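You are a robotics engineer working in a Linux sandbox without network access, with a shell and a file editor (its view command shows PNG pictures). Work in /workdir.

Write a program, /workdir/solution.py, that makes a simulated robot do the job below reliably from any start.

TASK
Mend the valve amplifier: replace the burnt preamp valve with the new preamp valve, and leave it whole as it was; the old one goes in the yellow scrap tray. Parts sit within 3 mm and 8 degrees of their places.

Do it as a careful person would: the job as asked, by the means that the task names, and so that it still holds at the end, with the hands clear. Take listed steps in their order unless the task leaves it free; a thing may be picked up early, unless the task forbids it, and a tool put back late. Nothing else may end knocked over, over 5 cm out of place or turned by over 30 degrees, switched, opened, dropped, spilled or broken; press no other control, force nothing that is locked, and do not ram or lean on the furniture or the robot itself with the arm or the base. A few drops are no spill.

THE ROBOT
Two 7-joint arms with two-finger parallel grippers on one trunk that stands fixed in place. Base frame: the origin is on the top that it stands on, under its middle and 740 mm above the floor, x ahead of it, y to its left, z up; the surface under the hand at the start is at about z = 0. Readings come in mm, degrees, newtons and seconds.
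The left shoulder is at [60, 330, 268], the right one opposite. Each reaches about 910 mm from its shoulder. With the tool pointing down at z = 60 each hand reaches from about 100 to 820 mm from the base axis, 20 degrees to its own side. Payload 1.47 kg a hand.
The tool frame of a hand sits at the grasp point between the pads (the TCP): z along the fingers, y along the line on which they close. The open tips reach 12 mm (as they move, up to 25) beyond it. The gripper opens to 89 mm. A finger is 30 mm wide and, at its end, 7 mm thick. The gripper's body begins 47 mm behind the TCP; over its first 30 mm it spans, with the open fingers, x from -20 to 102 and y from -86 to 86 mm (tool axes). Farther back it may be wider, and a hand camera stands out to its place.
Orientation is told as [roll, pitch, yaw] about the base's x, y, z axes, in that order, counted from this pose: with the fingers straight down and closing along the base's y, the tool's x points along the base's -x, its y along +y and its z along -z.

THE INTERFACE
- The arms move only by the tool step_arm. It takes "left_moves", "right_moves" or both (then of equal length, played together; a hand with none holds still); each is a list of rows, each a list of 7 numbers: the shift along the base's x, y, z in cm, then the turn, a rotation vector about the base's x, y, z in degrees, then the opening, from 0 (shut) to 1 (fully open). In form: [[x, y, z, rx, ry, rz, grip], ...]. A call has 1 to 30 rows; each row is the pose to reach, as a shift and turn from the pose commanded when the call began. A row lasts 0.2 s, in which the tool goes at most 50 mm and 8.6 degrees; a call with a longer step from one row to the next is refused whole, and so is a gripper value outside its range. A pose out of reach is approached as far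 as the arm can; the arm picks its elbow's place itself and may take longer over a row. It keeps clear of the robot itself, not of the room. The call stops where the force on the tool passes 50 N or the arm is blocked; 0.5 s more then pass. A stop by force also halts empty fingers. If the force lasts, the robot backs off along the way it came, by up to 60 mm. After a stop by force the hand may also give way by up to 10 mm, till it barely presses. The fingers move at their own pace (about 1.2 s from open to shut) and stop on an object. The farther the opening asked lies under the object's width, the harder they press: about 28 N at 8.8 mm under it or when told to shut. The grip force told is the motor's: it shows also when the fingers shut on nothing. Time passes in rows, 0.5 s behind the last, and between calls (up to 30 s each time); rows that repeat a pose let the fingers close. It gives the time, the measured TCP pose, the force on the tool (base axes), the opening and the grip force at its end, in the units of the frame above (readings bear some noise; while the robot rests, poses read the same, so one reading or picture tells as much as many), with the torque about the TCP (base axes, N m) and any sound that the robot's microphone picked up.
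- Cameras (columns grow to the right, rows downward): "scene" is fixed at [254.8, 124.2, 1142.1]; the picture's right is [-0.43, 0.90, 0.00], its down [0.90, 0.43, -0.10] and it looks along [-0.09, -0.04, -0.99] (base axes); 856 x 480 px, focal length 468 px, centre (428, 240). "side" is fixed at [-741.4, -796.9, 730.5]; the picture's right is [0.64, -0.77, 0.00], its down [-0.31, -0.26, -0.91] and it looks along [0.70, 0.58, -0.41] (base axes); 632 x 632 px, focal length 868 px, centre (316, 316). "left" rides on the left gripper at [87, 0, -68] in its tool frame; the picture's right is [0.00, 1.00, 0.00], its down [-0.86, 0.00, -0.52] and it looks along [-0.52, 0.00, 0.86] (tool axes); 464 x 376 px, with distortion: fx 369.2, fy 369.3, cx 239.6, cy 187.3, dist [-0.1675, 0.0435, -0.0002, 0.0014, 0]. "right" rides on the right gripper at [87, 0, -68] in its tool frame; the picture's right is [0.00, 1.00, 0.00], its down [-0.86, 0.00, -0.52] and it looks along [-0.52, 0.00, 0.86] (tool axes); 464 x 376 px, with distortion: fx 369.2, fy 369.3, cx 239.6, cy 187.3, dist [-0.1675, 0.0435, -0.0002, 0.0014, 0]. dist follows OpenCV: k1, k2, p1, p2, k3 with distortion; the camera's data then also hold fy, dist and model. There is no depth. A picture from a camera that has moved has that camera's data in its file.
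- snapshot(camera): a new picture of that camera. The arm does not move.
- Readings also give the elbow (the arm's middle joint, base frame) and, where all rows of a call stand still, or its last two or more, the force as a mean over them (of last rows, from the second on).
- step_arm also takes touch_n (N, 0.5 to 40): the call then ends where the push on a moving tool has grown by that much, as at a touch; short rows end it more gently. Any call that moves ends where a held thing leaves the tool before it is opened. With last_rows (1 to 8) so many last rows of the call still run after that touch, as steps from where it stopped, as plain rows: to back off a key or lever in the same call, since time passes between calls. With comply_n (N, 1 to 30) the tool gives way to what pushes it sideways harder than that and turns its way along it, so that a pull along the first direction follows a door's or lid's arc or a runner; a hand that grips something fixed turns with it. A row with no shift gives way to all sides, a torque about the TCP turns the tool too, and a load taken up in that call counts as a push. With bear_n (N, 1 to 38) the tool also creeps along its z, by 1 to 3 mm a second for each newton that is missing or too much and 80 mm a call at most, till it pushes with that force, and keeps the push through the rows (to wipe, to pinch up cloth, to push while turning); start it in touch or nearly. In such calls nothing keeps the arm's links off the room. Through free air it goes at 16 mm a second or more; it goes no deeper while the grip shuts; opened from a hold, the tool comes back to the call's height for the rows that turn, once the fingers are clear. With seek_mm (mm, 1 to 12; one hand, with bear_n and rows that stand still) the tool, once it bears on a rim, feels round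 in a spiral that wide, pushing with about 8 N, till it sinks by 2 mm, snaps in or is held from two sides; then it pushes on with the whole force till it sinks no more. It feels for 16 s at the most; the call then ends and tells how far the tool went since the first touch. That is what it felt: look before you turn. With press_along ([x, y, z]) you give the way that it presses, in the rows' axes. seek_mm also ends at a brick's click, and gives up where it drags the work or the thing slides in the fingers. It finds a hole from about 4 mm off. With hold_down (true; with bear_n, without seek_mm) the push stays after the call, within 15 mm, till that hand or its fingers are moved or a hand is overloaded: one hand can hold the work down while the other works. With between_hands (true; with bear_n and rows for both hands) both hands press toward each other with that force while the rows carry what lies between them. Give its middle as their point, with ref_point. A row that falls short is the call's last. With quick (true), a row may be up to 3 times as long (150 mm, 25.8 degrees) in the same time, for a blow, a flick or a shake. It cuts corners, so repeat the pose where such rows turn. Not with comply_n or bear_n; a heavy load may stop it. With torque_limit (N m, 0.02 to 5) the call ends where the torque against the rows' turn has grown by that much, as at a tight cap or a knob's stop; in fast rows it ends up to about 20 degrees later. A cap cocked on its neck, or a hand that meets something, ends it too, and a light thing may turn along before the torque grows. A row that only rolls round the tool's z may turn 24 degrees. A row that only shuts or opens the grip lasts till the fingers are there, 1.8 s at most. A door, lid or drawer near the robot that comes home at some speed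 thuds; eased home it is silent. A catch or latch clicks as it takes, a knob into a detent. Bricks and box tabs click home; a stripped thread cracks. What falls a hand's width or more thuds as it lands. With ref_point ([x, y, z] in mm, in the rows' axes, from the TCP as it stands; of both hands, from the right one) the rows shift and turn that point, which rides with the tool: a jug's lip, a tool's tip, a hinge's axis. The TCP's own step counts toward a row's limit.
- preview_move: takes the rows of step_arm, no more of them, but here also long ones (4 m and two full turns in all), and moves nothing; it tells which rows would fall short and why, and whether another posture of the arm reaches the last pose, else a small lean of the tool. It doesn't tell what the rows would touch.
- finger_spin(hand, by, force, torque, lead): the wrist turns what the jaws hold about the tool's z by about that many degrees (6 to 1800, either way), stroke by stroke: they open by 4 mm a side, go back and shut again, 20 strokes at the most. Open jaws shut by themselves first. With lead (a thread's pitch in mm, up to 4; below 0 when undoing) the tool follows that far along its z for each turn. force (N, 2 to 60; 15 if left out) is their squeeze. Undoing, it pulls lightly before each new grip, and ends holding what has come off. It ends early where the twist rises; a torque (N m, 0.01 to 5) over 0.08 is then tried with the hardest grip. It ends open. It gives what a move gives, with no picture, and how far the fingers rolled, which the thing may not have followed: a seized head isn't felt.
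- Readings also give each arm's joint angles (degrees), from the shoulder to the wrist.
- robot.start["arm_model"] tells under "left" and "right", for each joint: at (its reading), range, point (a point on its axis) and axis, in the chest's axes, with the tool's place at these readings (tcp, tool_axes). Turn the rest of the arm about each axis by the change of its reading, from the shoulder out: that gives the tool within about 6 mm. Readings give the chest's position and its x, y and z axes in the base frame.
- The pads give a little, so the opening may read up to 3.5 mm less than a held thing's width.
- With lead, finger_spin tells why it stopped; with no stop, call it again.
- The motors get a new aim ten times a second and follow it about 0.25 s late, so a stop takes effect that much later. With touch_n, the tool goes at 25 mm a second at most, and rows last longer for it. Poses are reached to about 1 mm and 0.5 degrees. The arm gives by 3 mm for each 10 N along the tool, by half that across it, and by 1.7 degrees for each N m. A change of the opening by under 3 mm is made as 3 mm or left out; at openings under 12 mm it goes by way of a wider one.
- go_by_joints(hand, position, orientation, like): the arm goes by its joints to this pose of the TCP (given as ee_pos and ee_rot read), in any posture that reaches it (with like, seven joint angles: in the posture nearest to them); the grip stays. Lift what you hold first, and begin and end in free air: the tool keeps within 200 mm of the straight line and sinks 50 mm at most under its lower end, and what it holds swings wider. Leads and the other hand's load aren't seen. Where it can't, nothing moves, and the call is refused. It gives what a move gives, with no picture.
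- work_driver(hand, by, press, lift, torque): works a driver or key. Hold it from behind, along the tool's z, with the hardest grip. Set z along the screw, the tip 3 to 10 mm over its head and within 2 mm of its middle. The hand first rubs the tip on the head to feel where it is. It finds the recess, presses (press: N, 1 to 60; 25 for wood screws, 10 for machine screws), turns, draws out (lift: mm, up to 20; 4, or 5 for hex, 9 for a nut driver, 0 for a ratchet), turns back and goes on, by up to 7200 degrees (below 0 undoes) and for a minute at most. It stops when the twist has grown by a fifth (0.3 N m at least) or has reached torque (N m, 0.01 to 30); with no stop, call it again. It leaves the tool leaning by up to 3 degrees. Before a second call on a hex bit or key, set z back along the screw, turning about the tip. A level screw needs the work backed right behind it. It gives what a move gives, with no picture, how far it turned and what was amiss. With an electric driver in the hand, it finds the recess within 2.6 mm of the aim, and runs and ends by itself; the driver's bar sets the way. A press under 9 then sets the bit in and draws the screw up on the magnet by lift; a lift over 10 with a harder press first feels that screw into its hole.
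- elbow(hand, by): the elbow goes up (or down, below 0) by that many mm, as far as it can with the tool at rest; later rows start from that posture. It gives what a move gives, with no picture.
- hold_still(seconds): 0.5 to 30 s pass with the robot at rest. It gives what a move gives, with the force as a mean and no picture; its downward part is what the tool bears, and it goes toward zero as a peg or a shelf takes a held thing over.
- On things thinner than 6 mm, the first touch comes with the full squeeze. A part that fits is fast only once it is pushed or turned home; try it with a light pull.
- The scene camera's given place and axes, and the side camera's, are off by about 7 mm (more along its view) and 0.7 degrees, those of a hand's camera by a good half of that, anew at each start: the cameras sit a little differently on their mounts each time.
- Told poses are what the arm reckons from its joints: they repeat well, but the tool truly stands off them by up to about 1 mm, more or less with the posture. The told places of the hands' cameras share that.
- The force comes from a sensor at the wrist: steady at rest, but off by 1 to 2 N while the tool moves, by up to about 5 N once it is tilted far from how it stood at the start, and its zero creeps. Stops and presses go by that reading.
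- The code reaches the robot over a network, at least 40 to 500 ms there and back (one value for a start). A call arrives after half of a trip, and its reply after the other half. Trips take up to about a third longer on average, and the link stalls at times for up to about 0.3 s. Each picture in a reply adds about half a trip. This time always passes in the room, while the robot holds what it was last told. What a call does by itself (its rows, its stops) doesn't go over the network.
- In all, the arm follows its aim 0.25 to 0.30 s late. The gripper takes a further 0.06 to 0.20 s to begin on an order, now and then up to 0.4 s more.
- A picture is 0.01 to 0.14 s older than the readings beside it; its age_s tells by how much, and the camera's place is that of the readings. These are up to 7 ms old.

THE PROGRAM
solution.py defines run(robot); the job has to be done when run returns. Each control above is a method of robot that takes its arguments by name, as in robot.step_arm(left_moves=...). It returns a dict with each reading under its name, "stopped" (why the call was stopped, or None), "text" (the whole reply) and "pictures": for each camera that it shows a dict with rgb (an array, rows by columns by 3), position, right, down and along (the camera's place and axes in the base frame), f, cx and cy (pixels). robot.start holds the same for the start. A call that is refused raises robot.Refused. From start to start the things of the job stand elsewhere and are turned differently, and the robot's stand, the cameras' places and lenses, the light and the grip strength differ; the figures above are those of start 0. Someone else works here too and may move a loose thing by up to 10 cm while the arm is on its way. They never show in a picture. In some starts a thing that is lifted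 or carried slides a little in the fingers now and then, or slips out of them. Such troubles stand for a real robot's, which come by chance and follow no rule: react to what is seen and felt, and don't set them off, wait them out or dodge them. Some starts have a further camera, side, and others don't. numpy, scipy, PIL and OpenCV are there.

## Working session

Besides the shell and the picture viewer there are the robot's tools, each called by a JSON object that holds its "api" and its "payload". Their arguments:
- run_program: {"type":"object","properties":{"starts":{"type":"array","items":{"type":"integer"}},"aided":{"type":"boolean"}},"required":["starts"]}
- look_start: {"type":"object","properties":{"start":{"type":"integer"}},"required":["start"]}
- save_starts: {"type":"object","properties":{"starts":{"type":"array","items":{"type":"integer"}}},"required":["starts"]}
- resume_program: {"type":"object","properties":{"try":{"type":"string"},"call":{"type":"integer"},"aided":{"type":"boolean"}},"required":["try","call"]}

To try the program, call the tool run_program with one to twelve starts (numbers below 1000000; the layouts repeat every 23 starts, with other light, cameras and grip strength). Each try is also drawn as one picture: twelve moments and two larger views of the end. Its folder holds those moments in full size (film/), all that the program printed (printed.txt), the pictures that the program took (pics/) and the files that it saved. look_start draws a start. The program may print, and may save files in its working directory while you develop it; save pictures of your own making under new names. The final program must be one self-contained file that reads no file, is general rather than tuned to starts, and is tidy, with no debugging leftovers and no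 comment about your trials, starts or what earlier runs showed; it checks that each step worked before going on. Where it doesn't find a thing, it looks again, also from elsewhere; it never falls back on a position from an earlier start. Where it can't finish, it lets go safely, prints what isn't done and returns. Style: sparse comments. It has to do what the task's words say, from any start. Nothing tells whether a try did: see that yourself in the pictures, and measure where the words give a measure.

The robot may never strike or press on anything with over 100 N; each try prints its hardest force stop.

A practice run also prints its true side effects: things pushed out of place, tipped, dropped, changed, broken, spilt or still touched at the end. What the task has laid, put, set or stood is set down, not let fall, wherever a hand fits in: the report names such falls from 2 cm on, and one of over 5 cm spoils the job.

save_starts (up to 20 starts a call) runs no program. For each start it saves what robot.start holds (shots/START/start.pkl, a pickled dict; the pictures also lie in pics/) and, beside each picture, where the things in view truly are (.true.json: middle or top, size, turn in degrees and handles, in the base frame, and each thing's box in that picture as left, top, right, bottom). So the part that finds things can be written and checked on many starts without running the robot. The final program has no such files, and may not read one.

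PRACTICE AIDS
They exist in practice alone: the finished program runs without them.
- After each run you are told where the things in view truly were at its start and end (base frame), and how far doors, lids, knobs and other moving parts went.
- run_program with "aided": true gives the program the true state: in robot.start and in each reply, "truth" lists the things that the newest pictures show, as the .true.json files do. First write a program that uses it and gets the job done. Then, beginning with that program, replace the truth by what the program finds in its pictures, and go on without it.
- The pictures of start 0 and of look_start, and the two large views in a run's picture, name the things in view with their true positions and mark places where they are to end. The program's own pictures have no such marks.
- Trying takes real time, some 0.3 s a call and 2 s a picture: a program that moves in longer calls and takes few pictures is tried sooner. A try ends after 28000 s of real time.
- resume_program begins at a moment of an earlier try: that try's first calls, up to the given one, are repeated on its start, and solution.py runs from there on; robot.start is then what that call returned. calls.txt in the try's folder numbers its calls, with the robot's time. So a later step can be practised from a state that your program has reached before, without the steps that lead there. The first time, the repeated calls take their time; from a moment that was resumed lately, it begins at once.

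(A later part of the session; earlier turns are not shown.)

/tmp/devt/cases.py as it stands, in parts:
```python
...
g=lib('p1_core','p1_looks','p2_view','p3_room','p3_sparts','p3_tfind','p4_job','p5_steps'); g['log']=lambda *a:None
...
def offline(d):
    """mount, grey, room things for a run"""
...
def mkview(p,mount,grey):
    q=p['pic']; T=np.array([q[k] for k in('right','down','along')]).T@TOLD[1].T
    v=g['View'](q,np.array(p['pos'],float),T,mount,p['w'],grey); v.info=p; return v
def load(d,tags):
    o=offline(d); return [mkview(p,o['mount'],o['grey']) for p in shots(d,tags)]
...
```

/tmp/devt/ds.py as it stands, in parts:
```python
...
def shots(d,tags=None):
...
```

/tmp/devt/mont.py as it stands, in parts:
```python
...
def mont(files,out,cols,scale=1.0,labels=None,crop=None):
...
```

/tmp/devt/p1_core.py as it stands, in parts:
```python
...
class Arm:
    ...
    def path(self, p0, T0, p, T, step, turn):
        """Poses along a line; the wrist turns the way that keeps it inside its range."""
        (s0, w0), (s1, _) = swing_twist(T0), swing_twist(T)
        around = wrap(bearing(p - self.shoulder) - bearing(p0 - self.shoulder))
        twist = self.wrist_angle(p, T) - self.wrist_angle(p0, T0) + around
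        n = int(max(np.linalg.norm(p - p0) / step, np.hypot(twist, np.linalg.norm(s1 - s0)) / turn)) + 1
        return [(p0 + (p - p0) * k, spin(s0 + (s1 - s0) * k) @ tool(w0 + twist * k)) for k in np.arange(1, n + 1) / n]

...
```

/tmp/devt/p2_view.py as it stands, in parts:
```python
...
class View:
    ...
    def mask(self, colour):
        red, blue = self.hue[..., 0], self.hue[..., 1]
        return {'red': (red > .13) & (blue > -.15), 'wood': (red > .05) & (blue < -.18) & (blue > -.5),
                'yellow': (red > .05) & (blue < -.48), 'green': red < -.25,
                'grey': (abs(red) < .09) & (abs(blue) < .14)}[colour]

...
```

```bash
cd /workdir/dev; cat > cagesets.py <<'E'
from cases import *
globals().update({k:v for k,v in g.items() if k!='log'})
def cage_sets(first=1,runs='0[23]*'):
    for d in sorted(x.split('/')[-1] for x in glob.glob('/workdir/runs/'+runs)):
        f=f'/workdir/runs/{d}/pics.pkl'
        if not os.path.exists(f): continue
        P=pickle.load(open(f,'rb'))
        if not P[0]['truth'] or not any(p['tag']=='cage_far' for p in P): continue
        groups=[]; last=None
        for p in P:
            if p['tag'] in('cage_far','cage_near'):
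                if last==p['tag'] and len(groups[-1])<3: groups[-1].append(p)
                else: groups.append([p])
            last=p['tag']
        S=None; seen=[]
        for ps in groups:
            T=[t for p in ps for t in p['truth'] if t['name']=='valve cage']
            if not T: continue
            key=(T[0]['centre'],ps[0]['tag'])
            if seen.count(key)>=first: continue
            seen.append(key)
            S=S or shots(d); o=offline(d)
            yield d,ps[0]['tag'],T[0],[mkview(p,o['mount'],o['grey']) for p in S if p['n'] in [q['n'] for q in ps]]
if __name__=='__main__':
    ims=[]
    for d,tag,t,V in cage_sets():
        print(d,tag,t['centre'],t['yaw'],t['tilt'],len(V))
        if t['tilt']>10 and len(ims)<24:
            v=V[len(ims)//2%3]; level=np.median(v.light[v.mask('grey')])
            dark=cv2.morphologyEx(v.light,cv2.MORPH_OPEN,np.ones((7,7)))-level
            cue=np.clip(-dark/.5-1,-1,1)*(np.linalg.norm(v.hue,axis=-1)<.25)
            im=np.uint8(np.dstack([cue*127+128]*3)*v.clear[...,None]); im[v.mask('wood')]=(255,160,0)
            ims+=[np.uint8(np.clip(v.rgb*1.3,0,255)),im]
    mont(ims,'/tmp/m1.png',6,.5)
E
OMP_NUM_THREADS=1 python3 cagesets.py
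```

```text
020_start5 cage_far [287.0, 492.0, 55.0] -90.0 0 3
023_start26 cage_far [175.0, 509.0, 55.0] -75.0 0 3
024_start27 cage_far [135.0, 70.0, 116.0] -90.0 0 3
024_start27 cage_far [269.0, 519.0, 55.0] -91.0 0 3
024_start28 cage_far [288.0, 492.0, 55.0] -90.0 0 3
025_start42 cage_far [288.0, 485.0, 55.0] -90.0 0 3
025_start42 cage_far [262.0, 405.0, 55.0] -90.0 0 3
026_start46 cage_far [135.0, 20.0, 116.0] -90.0 0 3
026_start53 cage_far [288.0, 492.0, 55.0] -90.0 0 3
026_start54 cage_far [258.0, 390.0, 55.0] -90.0 0 3
027_start82 cage_far [254.0, 531.0, 55.0] -90.0 0 3
028_start84 cage_far [288.0, 493.0, 55.0] -89.0 0 3
028_start89 cage_far [254.0, 531.0, 55.0] -90.0 0 3
029_start0 cage_far [20.0, 207.0, 46.0] -173.0 141 3
029_start1 cage_far [44.0, 183.0, 55.0] -157.0 180 3
029_start2 cage_far [212.0, 122.0, 115.0] -89.0 1 3Traceback (most recent call last):
  File "/workdir/dev/cagesets.py", line 26, in <module>
    for d,tag,t,V in cage_sets():
                     ~~~~~~~~~^^
  File "/workdir/dev/cagesets.py", line 22, in cage_sets
    S=S or shots(d); o=offline(d)
                       ~~~~~~~^^^
  File "/workdir/dev/cases.py", line 13, in offline
    job.shots=[(p['pic'],np.array(p['pos'],float),g['camera_axes'](p['pic'])@TOLD[1].T) for p in S]; job.told=TOLD; job.map_table()
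                                                                                                                    ~~~~~~~~~~~~~^^
  File "<string>", line 1069, in map_table
  File "<string>", line 375, in measure_mount
  File "<string>", line 26, in check
Trouble: the fingers are not to be seen
```

View /tmp/m1.png

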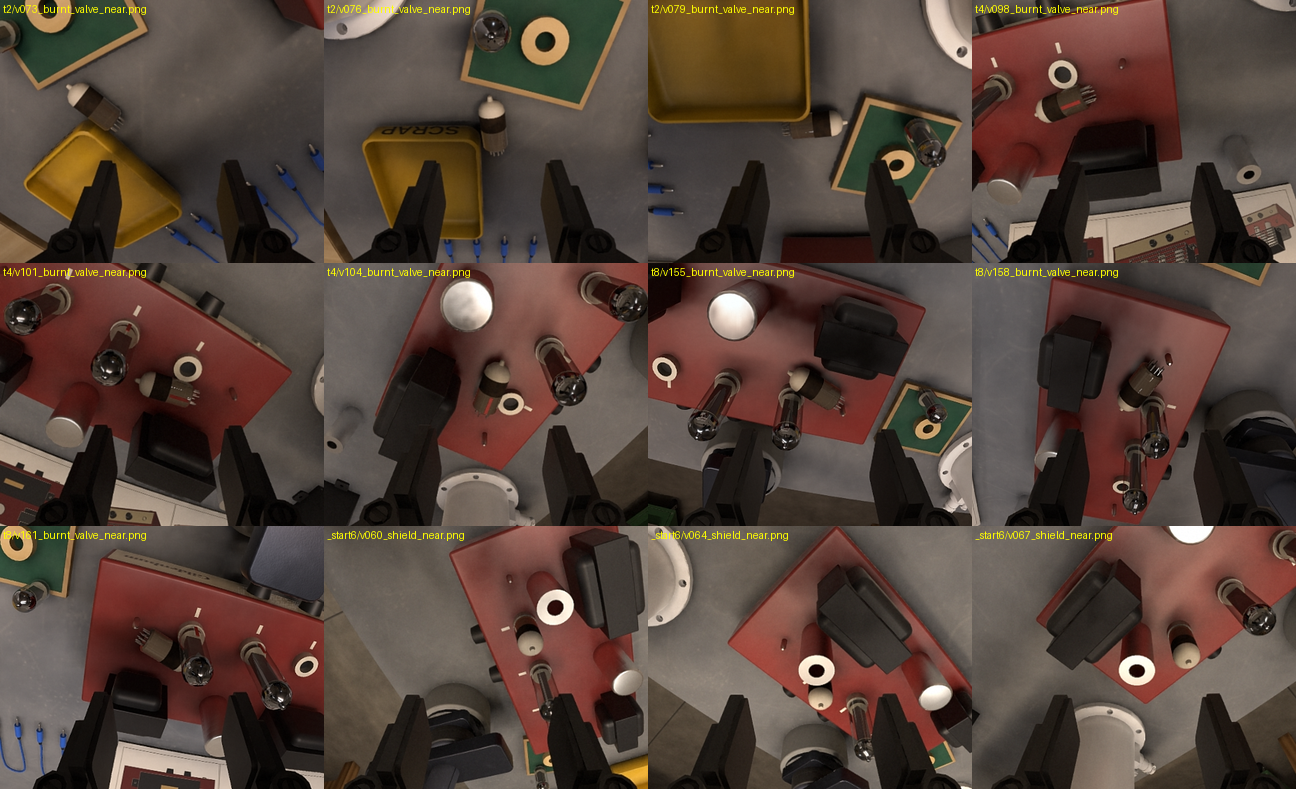

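```bash
pgrep -af train2; cat /tmp/train_v.txt /tmp/train_s.txt 2>/dev/null | tail -30; cd /workdir/dev; ls -la; wc -l p*.py
```

```text
7953 sh -c python3 train2.py v 4 > /tmp/train_v.txt 2>&1; python3 train2.py s 2 > /tmp/train_s.txt 2>&1
total 268
drwxr-xr-x 3 agent agent  4096 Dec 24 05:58 .
drwxr-xr-x 8 agent agent  4096 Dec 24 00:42 ..
-rw-r--r-- 1 agent agent  6047 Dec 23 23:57 a1.py
-rw-r--r-- 1 agent agent   586 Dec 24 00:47 a2.py
-rw-r--r-- 1 agent agent  2999 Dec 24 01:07 a3.py
-rw-r--r-- 1 agent agent  1235 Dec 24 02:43 a4.py
-rw-r--r-- 1 agent agent  1312 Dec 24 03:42 a5.py
-rw-r--r-- 1 agent agent  1457 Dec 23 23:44 arm.py
-rw-r--r-- 1 agent agent  2301 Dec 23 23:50 base.py
-rw-r--r-- 1 agent agent  1674 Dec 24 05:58 cagesets.py
-rw-r--r-- 1 agent agent  1458 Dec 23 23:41 cam.py
-rw-r--r-- 1 agent agent  1728 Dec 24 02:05 cases.py
-rw-r--r-- 1 agent agent  2448 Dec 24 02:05 dbg.py
-rw-r--r-- 1 agent agent  2255 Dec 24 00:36 ds.py
-rw-r--r-- 1 agent agent   871 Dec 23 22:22 e1.py
-rw-r--r-- 1 agent agent  1676 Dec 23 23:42 e2.py
-rw-r--r-- 1 agent agent  1503 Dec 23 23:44 e3.py
-rw-r--r-- 1 agent agent  1110 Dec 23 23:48 e4.py
-rw-r--r-- 1 agent agent   559 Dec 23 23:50 e5.py
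-rw-r--r-- 1 agent agent   910 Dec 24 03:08 fin.py
-rw-r--r-- 1 agent agent  1380 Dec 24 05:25 hook_drop.py
-rw-r--r-- 1 agent agent  2552 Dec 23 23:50 kin.py
-rw-r--r-- 1 agent agent  2709 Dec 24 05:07 labels.py
-rwxr-xr-x 1 agent agent   331 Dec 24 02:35 lg.sh
-rwxr-xr-x 1 agent agent   276 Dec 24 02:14 ls.sh
-rwxr-xr-x 1 agent agent   147 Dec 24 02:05 mk.sh
-rw-r--r-- 1 agent agent   819 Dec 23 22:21 mont.py
drwxr-xr-x 4 agent agent  4096 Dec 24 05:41 old
-rw-r--r-- 1 agent agent  8181 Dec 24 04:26 p1_core.py
-rw-r--r-- 1 agent agent  1373 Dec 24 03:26 p1_looks.py
-rw-r--r-- 1 agent agent  8412 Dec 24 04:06 p2_view.py
-rw-r--r-- 1 agent agent  3903 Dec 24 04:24 p3_room.py
-rw-r--r-- 1 agent agent  7719 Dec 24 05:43 p3_sparts.py
-rw-r--r-- 1 agent agent  9641 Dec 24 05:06 p3_tfind.py
-rw-r--r-- 1 agent agent 15370 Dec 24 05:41 p4_job.py
-rw-r--r-- 1 agent agent 15933 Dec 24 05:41 p5_steps.py
-rw-r--r-- 1 agent agent    11 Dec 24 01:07 q.py
-rw-r--r-- 1 agent agent  5451 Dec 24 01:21 rodlab.py
-rw-r--r-- 1 agent agent   614 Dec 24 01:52 signs.py
-rw-r--r-- 1 agent agent   176 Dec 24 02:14 sub.py
-rw-r--r-- 1 agent agent   720 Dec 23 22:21 summ.py
-rw-r--r-- 1 agent agent  1050 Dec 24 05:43 t_clut.py
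-rw-r--r-- 1 agent agent  2130 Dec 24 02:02 t_fit.py
-rw-r--r-- 1 agent agent  1700 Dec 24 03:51 t_gauge.py
-rw-r--r-- 1 agent agent   718 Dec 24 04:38 t_l5.py
-rw-r--r-- 1 agent agent   704 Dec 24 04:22 t_map.py
-rw-r--r-- 1 agent agent  1188 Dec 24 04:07 t_opt.py
-rw-r--r-- 1 agent agent  1617 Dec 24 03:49 t_reach.py
-rw-r--r-- 1 agent agent  1339 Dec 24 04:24 t_up.py
-rw-r--r-- 1 agent agent   379 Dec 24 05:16 t_yaw.py
-rw-r--r-- 1 agent agent  2636 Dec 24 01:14 train1.py
-rw-r--r-- 1 agent agent  5455 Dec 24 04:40 train2.py
  203 p1_core.py
    9 p1_looks.py
  164 p2_view.py
   84 p3_room.py
  154 p3_sparts.py
  149 p3_tfind.py
  279 p4_job.py
  353 p5_steps.py
 1395 total
```

```bash
cd /workdir/dev; cat p1_core.py; cat p2_view.py
```

```text
import copy
from itertools import product
from operator import itemgetter

import cv2
import numpy as np
from scipy import ndimage
from scipy.spatial.transform import Rotation

UP = np.array([0., 0., 1.])
DOWN = np.diag([-1., 1., -1.])
OPEN = 88.9
DECK = 60.
HOVER = 42.
TALL = 800.
NEAR, WIDE, FAR = (7, 4, 2, 2), (12, 7, 4, 2, 2), (20, 12, 7, 4, 2, 2)
LIGHTER, REDDER, WARMER = np.array([[.3, .5, .2], [.7, -.7, 0], [.7, .1, -.6]])


class Trouble(Exception):
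    pass


def check(good, trouble):
    if not good:
        raise Trouble(trouble)


def unit(v):
    return v / np.linalg.norm(v, axis=-1, keepdims=True)


def spin(rotvec):
    return cv2.Rodrigues(np.radians(np.asarray(rotvec, float)))[0]


def rotvec(M):
    return Rotation.from_matrix(M).as_rotvec(degrees=True)


def wrap(deg):
    return (deg + 180) % 360 - 180


def bearing(v):
    return np.degrees(np.arctan2(v[1], v[0]))


def tool(yaw, pitch=0., roll=0.):
    return spin([0, 0, yaw]) @ spin([0, pitch, 0]) @ spin([roll, 0, 0]) @ DOWN


def swing_twist(T):
    axis = np.cross(-UP, T[:, 2])
    swing = axis / max(np.linalg.norm(axis), 1e-9) * np.degrees(np.arccos(np.clip(-T[2, 2], -1, 1)))
    return swing, bearing((spin(-swing) @ T @ DOWN)[:, 0])


class Pose:
    """A place and axes; called with points of its own frame, it gives them in the outer one."""

    def __init__(self, p=(0, 0, 0), R=np.eye(3)):
        self.p, self.R = np.array(p, float), R

    def __call__(self, points):
        return self.p + np.asarray(points, float) @ self.R.T

    def __matmul__(self, other):
        return Pose(self(other.p), self.R @ other.R)

    def inverse(self):
        return Pose(-self.p @ self.R, self.R.T)

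    def moved(self, x, y, z=0., yaw=0.):
        return self @ Pose([x, y, z], spin([0, 0, yaw]))

    def gap(self, other):
        return np.linalg.norm(self.p - other.p)


class Arm:
    def __init__(self, robot, side):
        self.robot, self.side = robot, side
        start = robot.start
        model, chest = start['arm_model'][side], np.array(start['chest position'])
        self.at, self.limits = np.array(model['at']), np.array(model['range'])
        self.points, self.axes = np.array(model['point']) + chest, unit(np.array(model['axis']))
        self.tcp = np.array(model['tcp']) + chest
        self.tool_axes = Rotation.from_matrix(np.array(model['tool_axes']).T).as_matrix()
        self.shoulder = self.points[0]
        self.grip, self.snaps = OPEN, 0
        self.read(start)
        self.p, self.T = self.pos, self.rot

    def read(self, reply):
        get = lambda key: np.array(reply[f'{self.side}_{key}'], float)
        self.pos, self.force, self.moment = get('ee_pos'), get('contact_force'), get('moment')
        self.rot = tool(*get('ee_rot')[::-1])
        self.width, self.joints = float(get('grip_width')), get('joint angles')
        self.text, self.stopped = reply['text'], reply.get('stopped')
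        self.snaps += 'snap' in self.text

    def forward(self, q):
        M, t, points, axes = np.eye(3), np.zeros(3), [], []
        for point, axis, angle in zip(self.points, self.axes, q - self.at):
            points.append(M @ point + t)
            axes.append(M @ axis)
            Q = spin(axis * angle)
            t, M = t + M @ (point - Q @ point), M @ Q
        return M @ self.tcp + t, M @ self.tool_axes, np.array(points), np.array(axes)

    def wrist_angle(self, p, T):
        return wrap(swing_twist(T)[1] - 180 - bearing(p - self.shoulder))

    def may_reach(self, p, T, wrist_range):
        """A quick test of a pose against the length of the arm and the turn of its wrist."""
        x, y, z = (p - self.shoulder) @ T
        return np.hypot(z - 247, np.hypot(x, y) - 76) < 645 and abs(self.wrist_angle(p, T)) < wrist_range

    def forearm(self, p, T):
        """Points under and beside the wrist and the forearm, with the elbow up."""
        wrist = flange = p - 247 * T[:, 2]
        for _ in range(3):
            span, back = np.linalg.norm(self.shoulder - wrist), unit(self.shoulder - wrist)
            along = np.clip((span ** 2 + 351 ** 2 - 298 ** 2) / (2 * span), -351, 351)
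            rise = along * back + np.sqrt(351 ** 2 - along ** 2) * unit(UP - back[2] * back)
            wrist = flange + 76 * unit(rise - rise @ T[:, 2] * T[:, 2] + 1e-6)
        skin = np.array([[0, 0, -70], *product((-55, 55), (-55, 55), [-40])])
        return (np.r_[[flange], line(wrist, wrist + .7 * rise, 8)][:, None] + skin).reshape(-1, 3)

    def posture(self, p, T):
        """Elbow-up joint angles for a pose, or None."""
        sign = self.axes[0, 2]
        q = np.array([sign * bearing(p - self.shoulder), -20, 0, 130, 0, 90, -sign * self.wrist_angle(p, T)])
        for i in range(45):
            x, M, points, axes = self.forward(q)
            error = np.r_[(p - x) / 300, cv2.Rodrigues(T @ M.T)[0].ravel()]
            J = np.r_[np.cross(axes, x - points).T / 300, axes.T]
            inverse = J.T @ np.linalg.inv(J @ J.T + 1e-4 * np.eye(6))
            relax = -np.radians(q) * [0, 0, .5, 0, .15, 0, 0] * (i < 35)
            dq = inverse @ error + (np.eye(7) - inverse @ J) @ relax
            dq *= min(1, .3 / max(abs(dq).max(), 1e-9))
            q = np.clip(q + np.degrees(dq), self.limits[:, 0] + 3, self.limits[:, 1] - 3)
        return q if np.linalg.norm(error) < 2e-3 else None

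    def path(self, p0, T0, p, T, step, turn):
        """Poses along a line; the wrist turns the way that keeps it inside its range."""
        (s0, w0), (s1, _) = swing_twist(T0), swing_twist(T)
        around = wrap(bearing(p - self.shoulder) - bearing(p0 - self.shoulder))
        twist = self.wrist_angle(p, T) - self.wrist_angle(p0, T0) + around
        n = int(max(np.linalg.norm(p - p0) / step, np.hypot(twist, np.linalg.norm(s1 - s0)) / turn)) + 1
        return [(p0 + (p - p0) * k, spin(s0 + (s1 - s0) * k) @ tool(w0 + twist * k)) for k in np.arange(1, n + 1) / n]

    def rows(self, poses):
        rows, last = [], np.zeros(3)
        for p, T in poses:
            turn = rotvec(T @ self.T.T)
            last = turn - 360 * unit(turn) if np.linalg.norm(turn - last) > 200 else turn
            rows.append([*map(float, np.r_[(p - self.p) / 10, last]), self.grip / OPEN])
        return rows

    def play(self, poses, **options):
        reply = self.robot.step_arm(**{f'{self.side}_moves': self.rows(poses)}, **options)
        self.read(reply)
        done = not self.stopped and 'out of reach' not in self.text
        p, T = poses[-1]
        self.p = p if np.linalg.norm(self.pos - p) < .8 else self.pos
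        self.T = T if np.linalg.norm(rotvec(T @ self.rot.T)) < 1 else self.rot
        return done

    def follow(self, poses, **options):
        return all(self.play(poses[i:i + 22], **options) for i in range(0, len(poses), 22))

    def move(self, p=None, T=None, grip=None, step=25, rest=0, **options):
        self.grip = self.grip if grip is None else float(grip)
        poses = self.path(self.p, self.T, self.p if p is None else p, self.T if T is None else T, step, 7.5)
        return self.follow(poses + poses[-1:] * rest, **options)

    def reaches(self, poses):
        poses = poses[::-1 - len(poses) // 30][::-1]
        try:
            return 'every row is in reach' in self.robot.preview_move(**{f'{self.side}_moves': self.rows(poses)})['text']
        except self.robot.Refused:
            return False

    def raise_elbow(self):
        if abs(self.joints[2]) > 35:
            try:
                self.read(self.robot.elbow(hand=self.side, by=120))
            except self.robot.Refused:
                pass

    def by_joints(self, p, T, q):
        angles = Rotation.from_matrix(T @ DOWN).as_euler('xyz', degrees=True)
        try:
            reply = self.robot.go_by_joints(hand=self.side, position=[*map(float, p)],
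                                            orientation=[*map(float, angles)], like=[*map(float, q)])
        except self.robot.Refused:
            return False
        self.read(reply)
        done = not self.stopped and np.linalg.norm(self.pos - p) < 5
        self.p, self.T = (np.array(p, float), T) if done else (self.pos, self.rot)
        return done


def line(a, b, n=10):
    return np.linspace(np.array(a, float), np.array(b, float), n)


def thin_out(poses, step):
    """Keeps as few poses as make rows of a step's length without cutting corners."""
    points, kept = np.array([p for p, _ in poses]), [0]
    for i in range(2, len(poses)):
        run = points[kept[-1]:i + 1] - points[kept[-1]]
        length, turn = np.linalg.norm(run[-1]), np.linalg.norm(rotvec(poses[i][1] @ poses[kept[-1]][1].T))
        if length > step or turn > 8 or np.linalg.norm(np.cross(run, run[-1]), axis=1).max() > 3 * length:
            kept.append(i - 1)
    return [poses[i] for i in kept[1:]]


def frame(axis):
    """Axes, as columns, whose z is the given direction and whose y is level."""
    level = unit(np.cross(UP, axis) + [1e-9, 2e-9, 0])
    return np.c_[np.cross(level, axis), level, axis]


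def circle(centre, axis, radius, n=28):
    angle = np.arange(n) * 2 * np.pi / n
    return centre + radius * np.c_[np.cos(angle), np.sin(angle)] @ frame(axis)[:, :2].T


def rectangle(half, heights, n=9):
    """The four sides, anticlockwise from the one toward +x, each at its own height."""
    corners = np.array([[1, -1], [1, 1], [-1, 1], [-1, -1], [1, -1]]) * half
    return [line([*corners[i], z], [*corners[i + 1], z], n + 2)[1:-1] for i, z in enumerate(np.broadcast_to(heights, 4))]


def block_outline(pose, half, low, top, view, n=9):
    """What bounds a block seen from above: a side's lower edge if it faces the eye, else its upper edge."""
    eye = pose.inverse()(view.eye)[:2]
    return [pose(side) for side in rectangle(half, np.where(np.r_[eye, -eye] > np.r_[half, half], low, top), n)]


def sample(image, uv):
    flat = np.float32(uv).reshape(-1, 1, 2)
    parts = [cv2.remap(image, flat[i:i + 32000], None, cv2.INTER_LINEAR, borderMode=cv2.BORDER_CONSTANT)
             for i in range(0, len(flat), 32000)]
    return np.concatenate(parts).reshape(uv.shape[:-1] + image.shape[2:])


def tip_reach(opening):
    return np.interp(opening, [0, 20, 42, 65, OPEN], [25.3, 25.6, 24.2, 20, 12])


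def hand_boxes(opening):
    """The hand as boxes (low corner, high corner) in tool axes; the first six are the fingers."""
    y, z = opening / 2, tip_reach(opening)
    finger = [([-16, y, z - 42], [16, y + 7.5, z]), ([-9, y, z - 45], [9, y + 13, z - 12]),
              ([-21, y + 3, z - 58], [21, y + 22, z - 36])]
    links = [([-19, y + 3, z - 66], [19, y + 34, z - 52]), ([-19, 10, -68], [19, y + 46, z - 64])]
    mirror = lambda boxes: [([a[0], -b[1], a[2]], [b[0], -a[1], b[2]]) for a, b in boxes]
    body = [([-25, -55, -110], [25, 55, -47]), ([-38, -45, -300], [45, 45, -75]), ([-58, -18, -125], [0, 18, -85]),
            ([40, -20, -115], [75, 20, -85]), ([75, -16, -105], [113, 16, -68])]
    return np.array(finger + mirror(finger) + links + mirror(links) + body, float)


def box_points(low, high, step):
    axes = [np.linspace(a, b, int((b - a) / step) + 2) for a, b in zip(low, high)]
    points = np.stack(np.meshgrid(*axes), -1).reshape(-1, 3)
    return points[((points == low) | (points == high)).any(1)]


def camera_axes(picture):
    return np.array([picture[key] for key in ('right', 'down', 'along')], float).T


def light_and_hue(rgb):
    logs = np.log(np.float32(rgb) + 10)
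    return logs @ np.float32(LIGHTER), logs[..., ::2] - logs[..., 1:2]


class View:
    """A hand-camera picture, taken at the tool pose p, T; mount is the camera's place and axes on the tool."""

    def __init__(self, picture, p, T, mount, opening, grey=0.):
        self.K = np.array([[picture['f'], 0, picture['cx']], [0, picture.get('fy', picture['f']), picture['cy']], [0, 0, 1]])
        self.dist = np.array(picture.get('dist', np.zeros(5)), float)
        self.p, self.T, self.opening = p, T, opening
        self.eye, self.axes = p + T @ mount[0], T @ mount[1]
        self.rgb = cv2.GaussianBlur(np.float32(picture['rgb']), (0, 0), .7)
        self.light, self.hue = light_and_hue(self.rgb)
        self.hue -= grey
        self.clear = np.ones_like(self.light)
        for low, high in hand_boxes(opening)[:6]:
            corners = self.pixel(self.p + box_points(low, high, 15) @ self.T.T)
            cv2.fillConvexPoly(self.clear, cv2.convexHull(np.int32(corners.round())), 0)
        self.clear = cv2.erode(self.clear, np.ones((5, 5)), borderValue=0)

    def pixel(self, points):
        x, y, z = np.moveaxis((points - self.eye) @ self.axes, -1, 0)
        x, y = x / np.maximum(z, 1), y / np.maximum(z, 1)
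        k1, k2, p1, p2, k3 = self.dist
        r = np.minimum(x * x + y * y, 1.2)
        scale = 1 + r * (k1 + r * (k2 + r * k3)) + 2 * (p1 * y + p2 * x)
        return np.stack([x * scale + p2 * r, y * scale + p1 * r], -1) * self.K.diagonal()[:2] + self.K[:2, 2]

    def on_plane(self, uv, z):
        flat = cv2.undistortPoints(np.float64(uv).reshape(-1, 1, 2), self.K, self.dist)[:, 0]
        rays = np.c_[flat, np.ones(len(flat))] @ self.axes.T
        return self.eye + rays * (z - self.eye[2]) / np.minimum(rays[:, 2:], -.05)

    def mask(self, colour):
        red, blue = self.hue[..., 0], self.hue[..., 1]
        return {'red': (red > .13) & (blue > -.15), 'wood': (red > .05) & (blue < -.18) & (blue > -.5),
                'yellow': (red > .05) & (blue < -.48), 'green': red < -.25,
                'grey': (abs(red) < .09) & (abs(blue) < .14)}[colour]

    def edges(self, uv, colour, reach):
        """The strongest edge across each point of a curve; colour, if known, is what grows toward its left."""
        normals = unit(np.gradient(uv, axis=0))[:, ::-1] * [1, -1]
        steps = np.arange(-reach - 1, reach + 1.1, .5)
        across = uv[:, None] + steps[:, None] * normals[:, None]
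        profile = np.sqrt(sample(self.rgb, across))
        change = profile[:, 2:] - profile[:, :-2]
        strength = np.sqrt((change ** 2).mean(-1)) if colour is None else change @ colour
        best = strength[:, 1:-1].argmax(1) + 1
        before, peak, after = (strength[np.arange(len(uv)), best + i] for i in (-1, 0, 1))
        shift = steps[best + 1] + np.clip((after - before) / 4 / np.maximum(2 * peak - before - after, 1e-6), -.3, .3)
        seen = sample(self.clear, across[:, 2:-2]).min(1) > .5
        weight = np.clip(peak / .3 - .25, 0, 1) * (peak >= np.maximum(before, after))
        return normals, uv + shift[:, None] * normals, weight * seen, seen


def fit(views, outline, guess, spread, reaches=NEAR):
    """Pulls a model's outline onto the edges in the pictures; also tells the share of it that met an edge."""
    guess = x = np.array(guess, float)
    trace = lambda x: [(view, view.pixel(points), colour) for view in views for points, colour in outline(x, view)]
    for reach in reaches:
        found = [view.edges(uv, colour, reach) for view, uv, colour in trace(x)]
        normals, targets, weights, seen = map(np.concatenate, zip(*found))
        gaps = lambda x: ((np.concatenate([uv for _, uv, _ in trace(x)]) - targets) * normals).sum(1)
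        gap, step = gaps(x), np.zeros(len(x))
        J = np.array([gaps(x + nudge) - gap for nudge in np.diag(spread) / 100]).T * 100
        for _ in range(6):
            JW = J.T * weights / (1 + (4 * (gap + J @ step) / reach) ** 2)
            step = -np.linalg.solve(JW @ J + np.eye(len(x)), JW @ gap + (x - guess) / spread)
        x = x + step * spread
    return x, (weights * (abs(gaps(x)) < 1)).sum() / max(seen.sum(), len(seen) / 2)


def measure_mount(pictures, told):
    """Where the camera really sits on the hand, from the outline of the open fingers."""
    mean = dict(pictures[0], rgb=np.mean([np.sqrt(np.float32(picture['rgb'])) for picture in pictures], 0) ** 2)
    view = View(mean, np.zeros(3), np.eye(3), told, OPEN)
    view.clear[1:-1, 1:-1] = 1
    edges = [line([15.4, 6.9, -5], [15.4, 6.9, 8]), line([15.4, 5.3, 10.8], [15.4, 3, 10.8], 6),
             line([11, 0, 11.85], [-11, 0, 11.85]), line([-14.9, 0, 7], [-14.9, 0, -3], 6)]
    mount = lambda x: (told[0] + x[:3], spin(x[3:]) @ told[1])

    def outline(x, view):
        eye, axes = mount(x)
        return [(told[0] + ((edge + [0, OPEN / 2, 0]) * [1, side, 1] - eye) @ axes @ told[1].T, -side * LIGHTER)
                for side in (1, -1) for edge in edges]

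    x, share = fit([view], outline, np.zeros(6), [8, 8, 8, .4, .4, .4], (30, 22, 15, 10, 6, 3, 2, 2))
    check(share > .7, 'the fingers are not to be seen')
    return mount(x)
```

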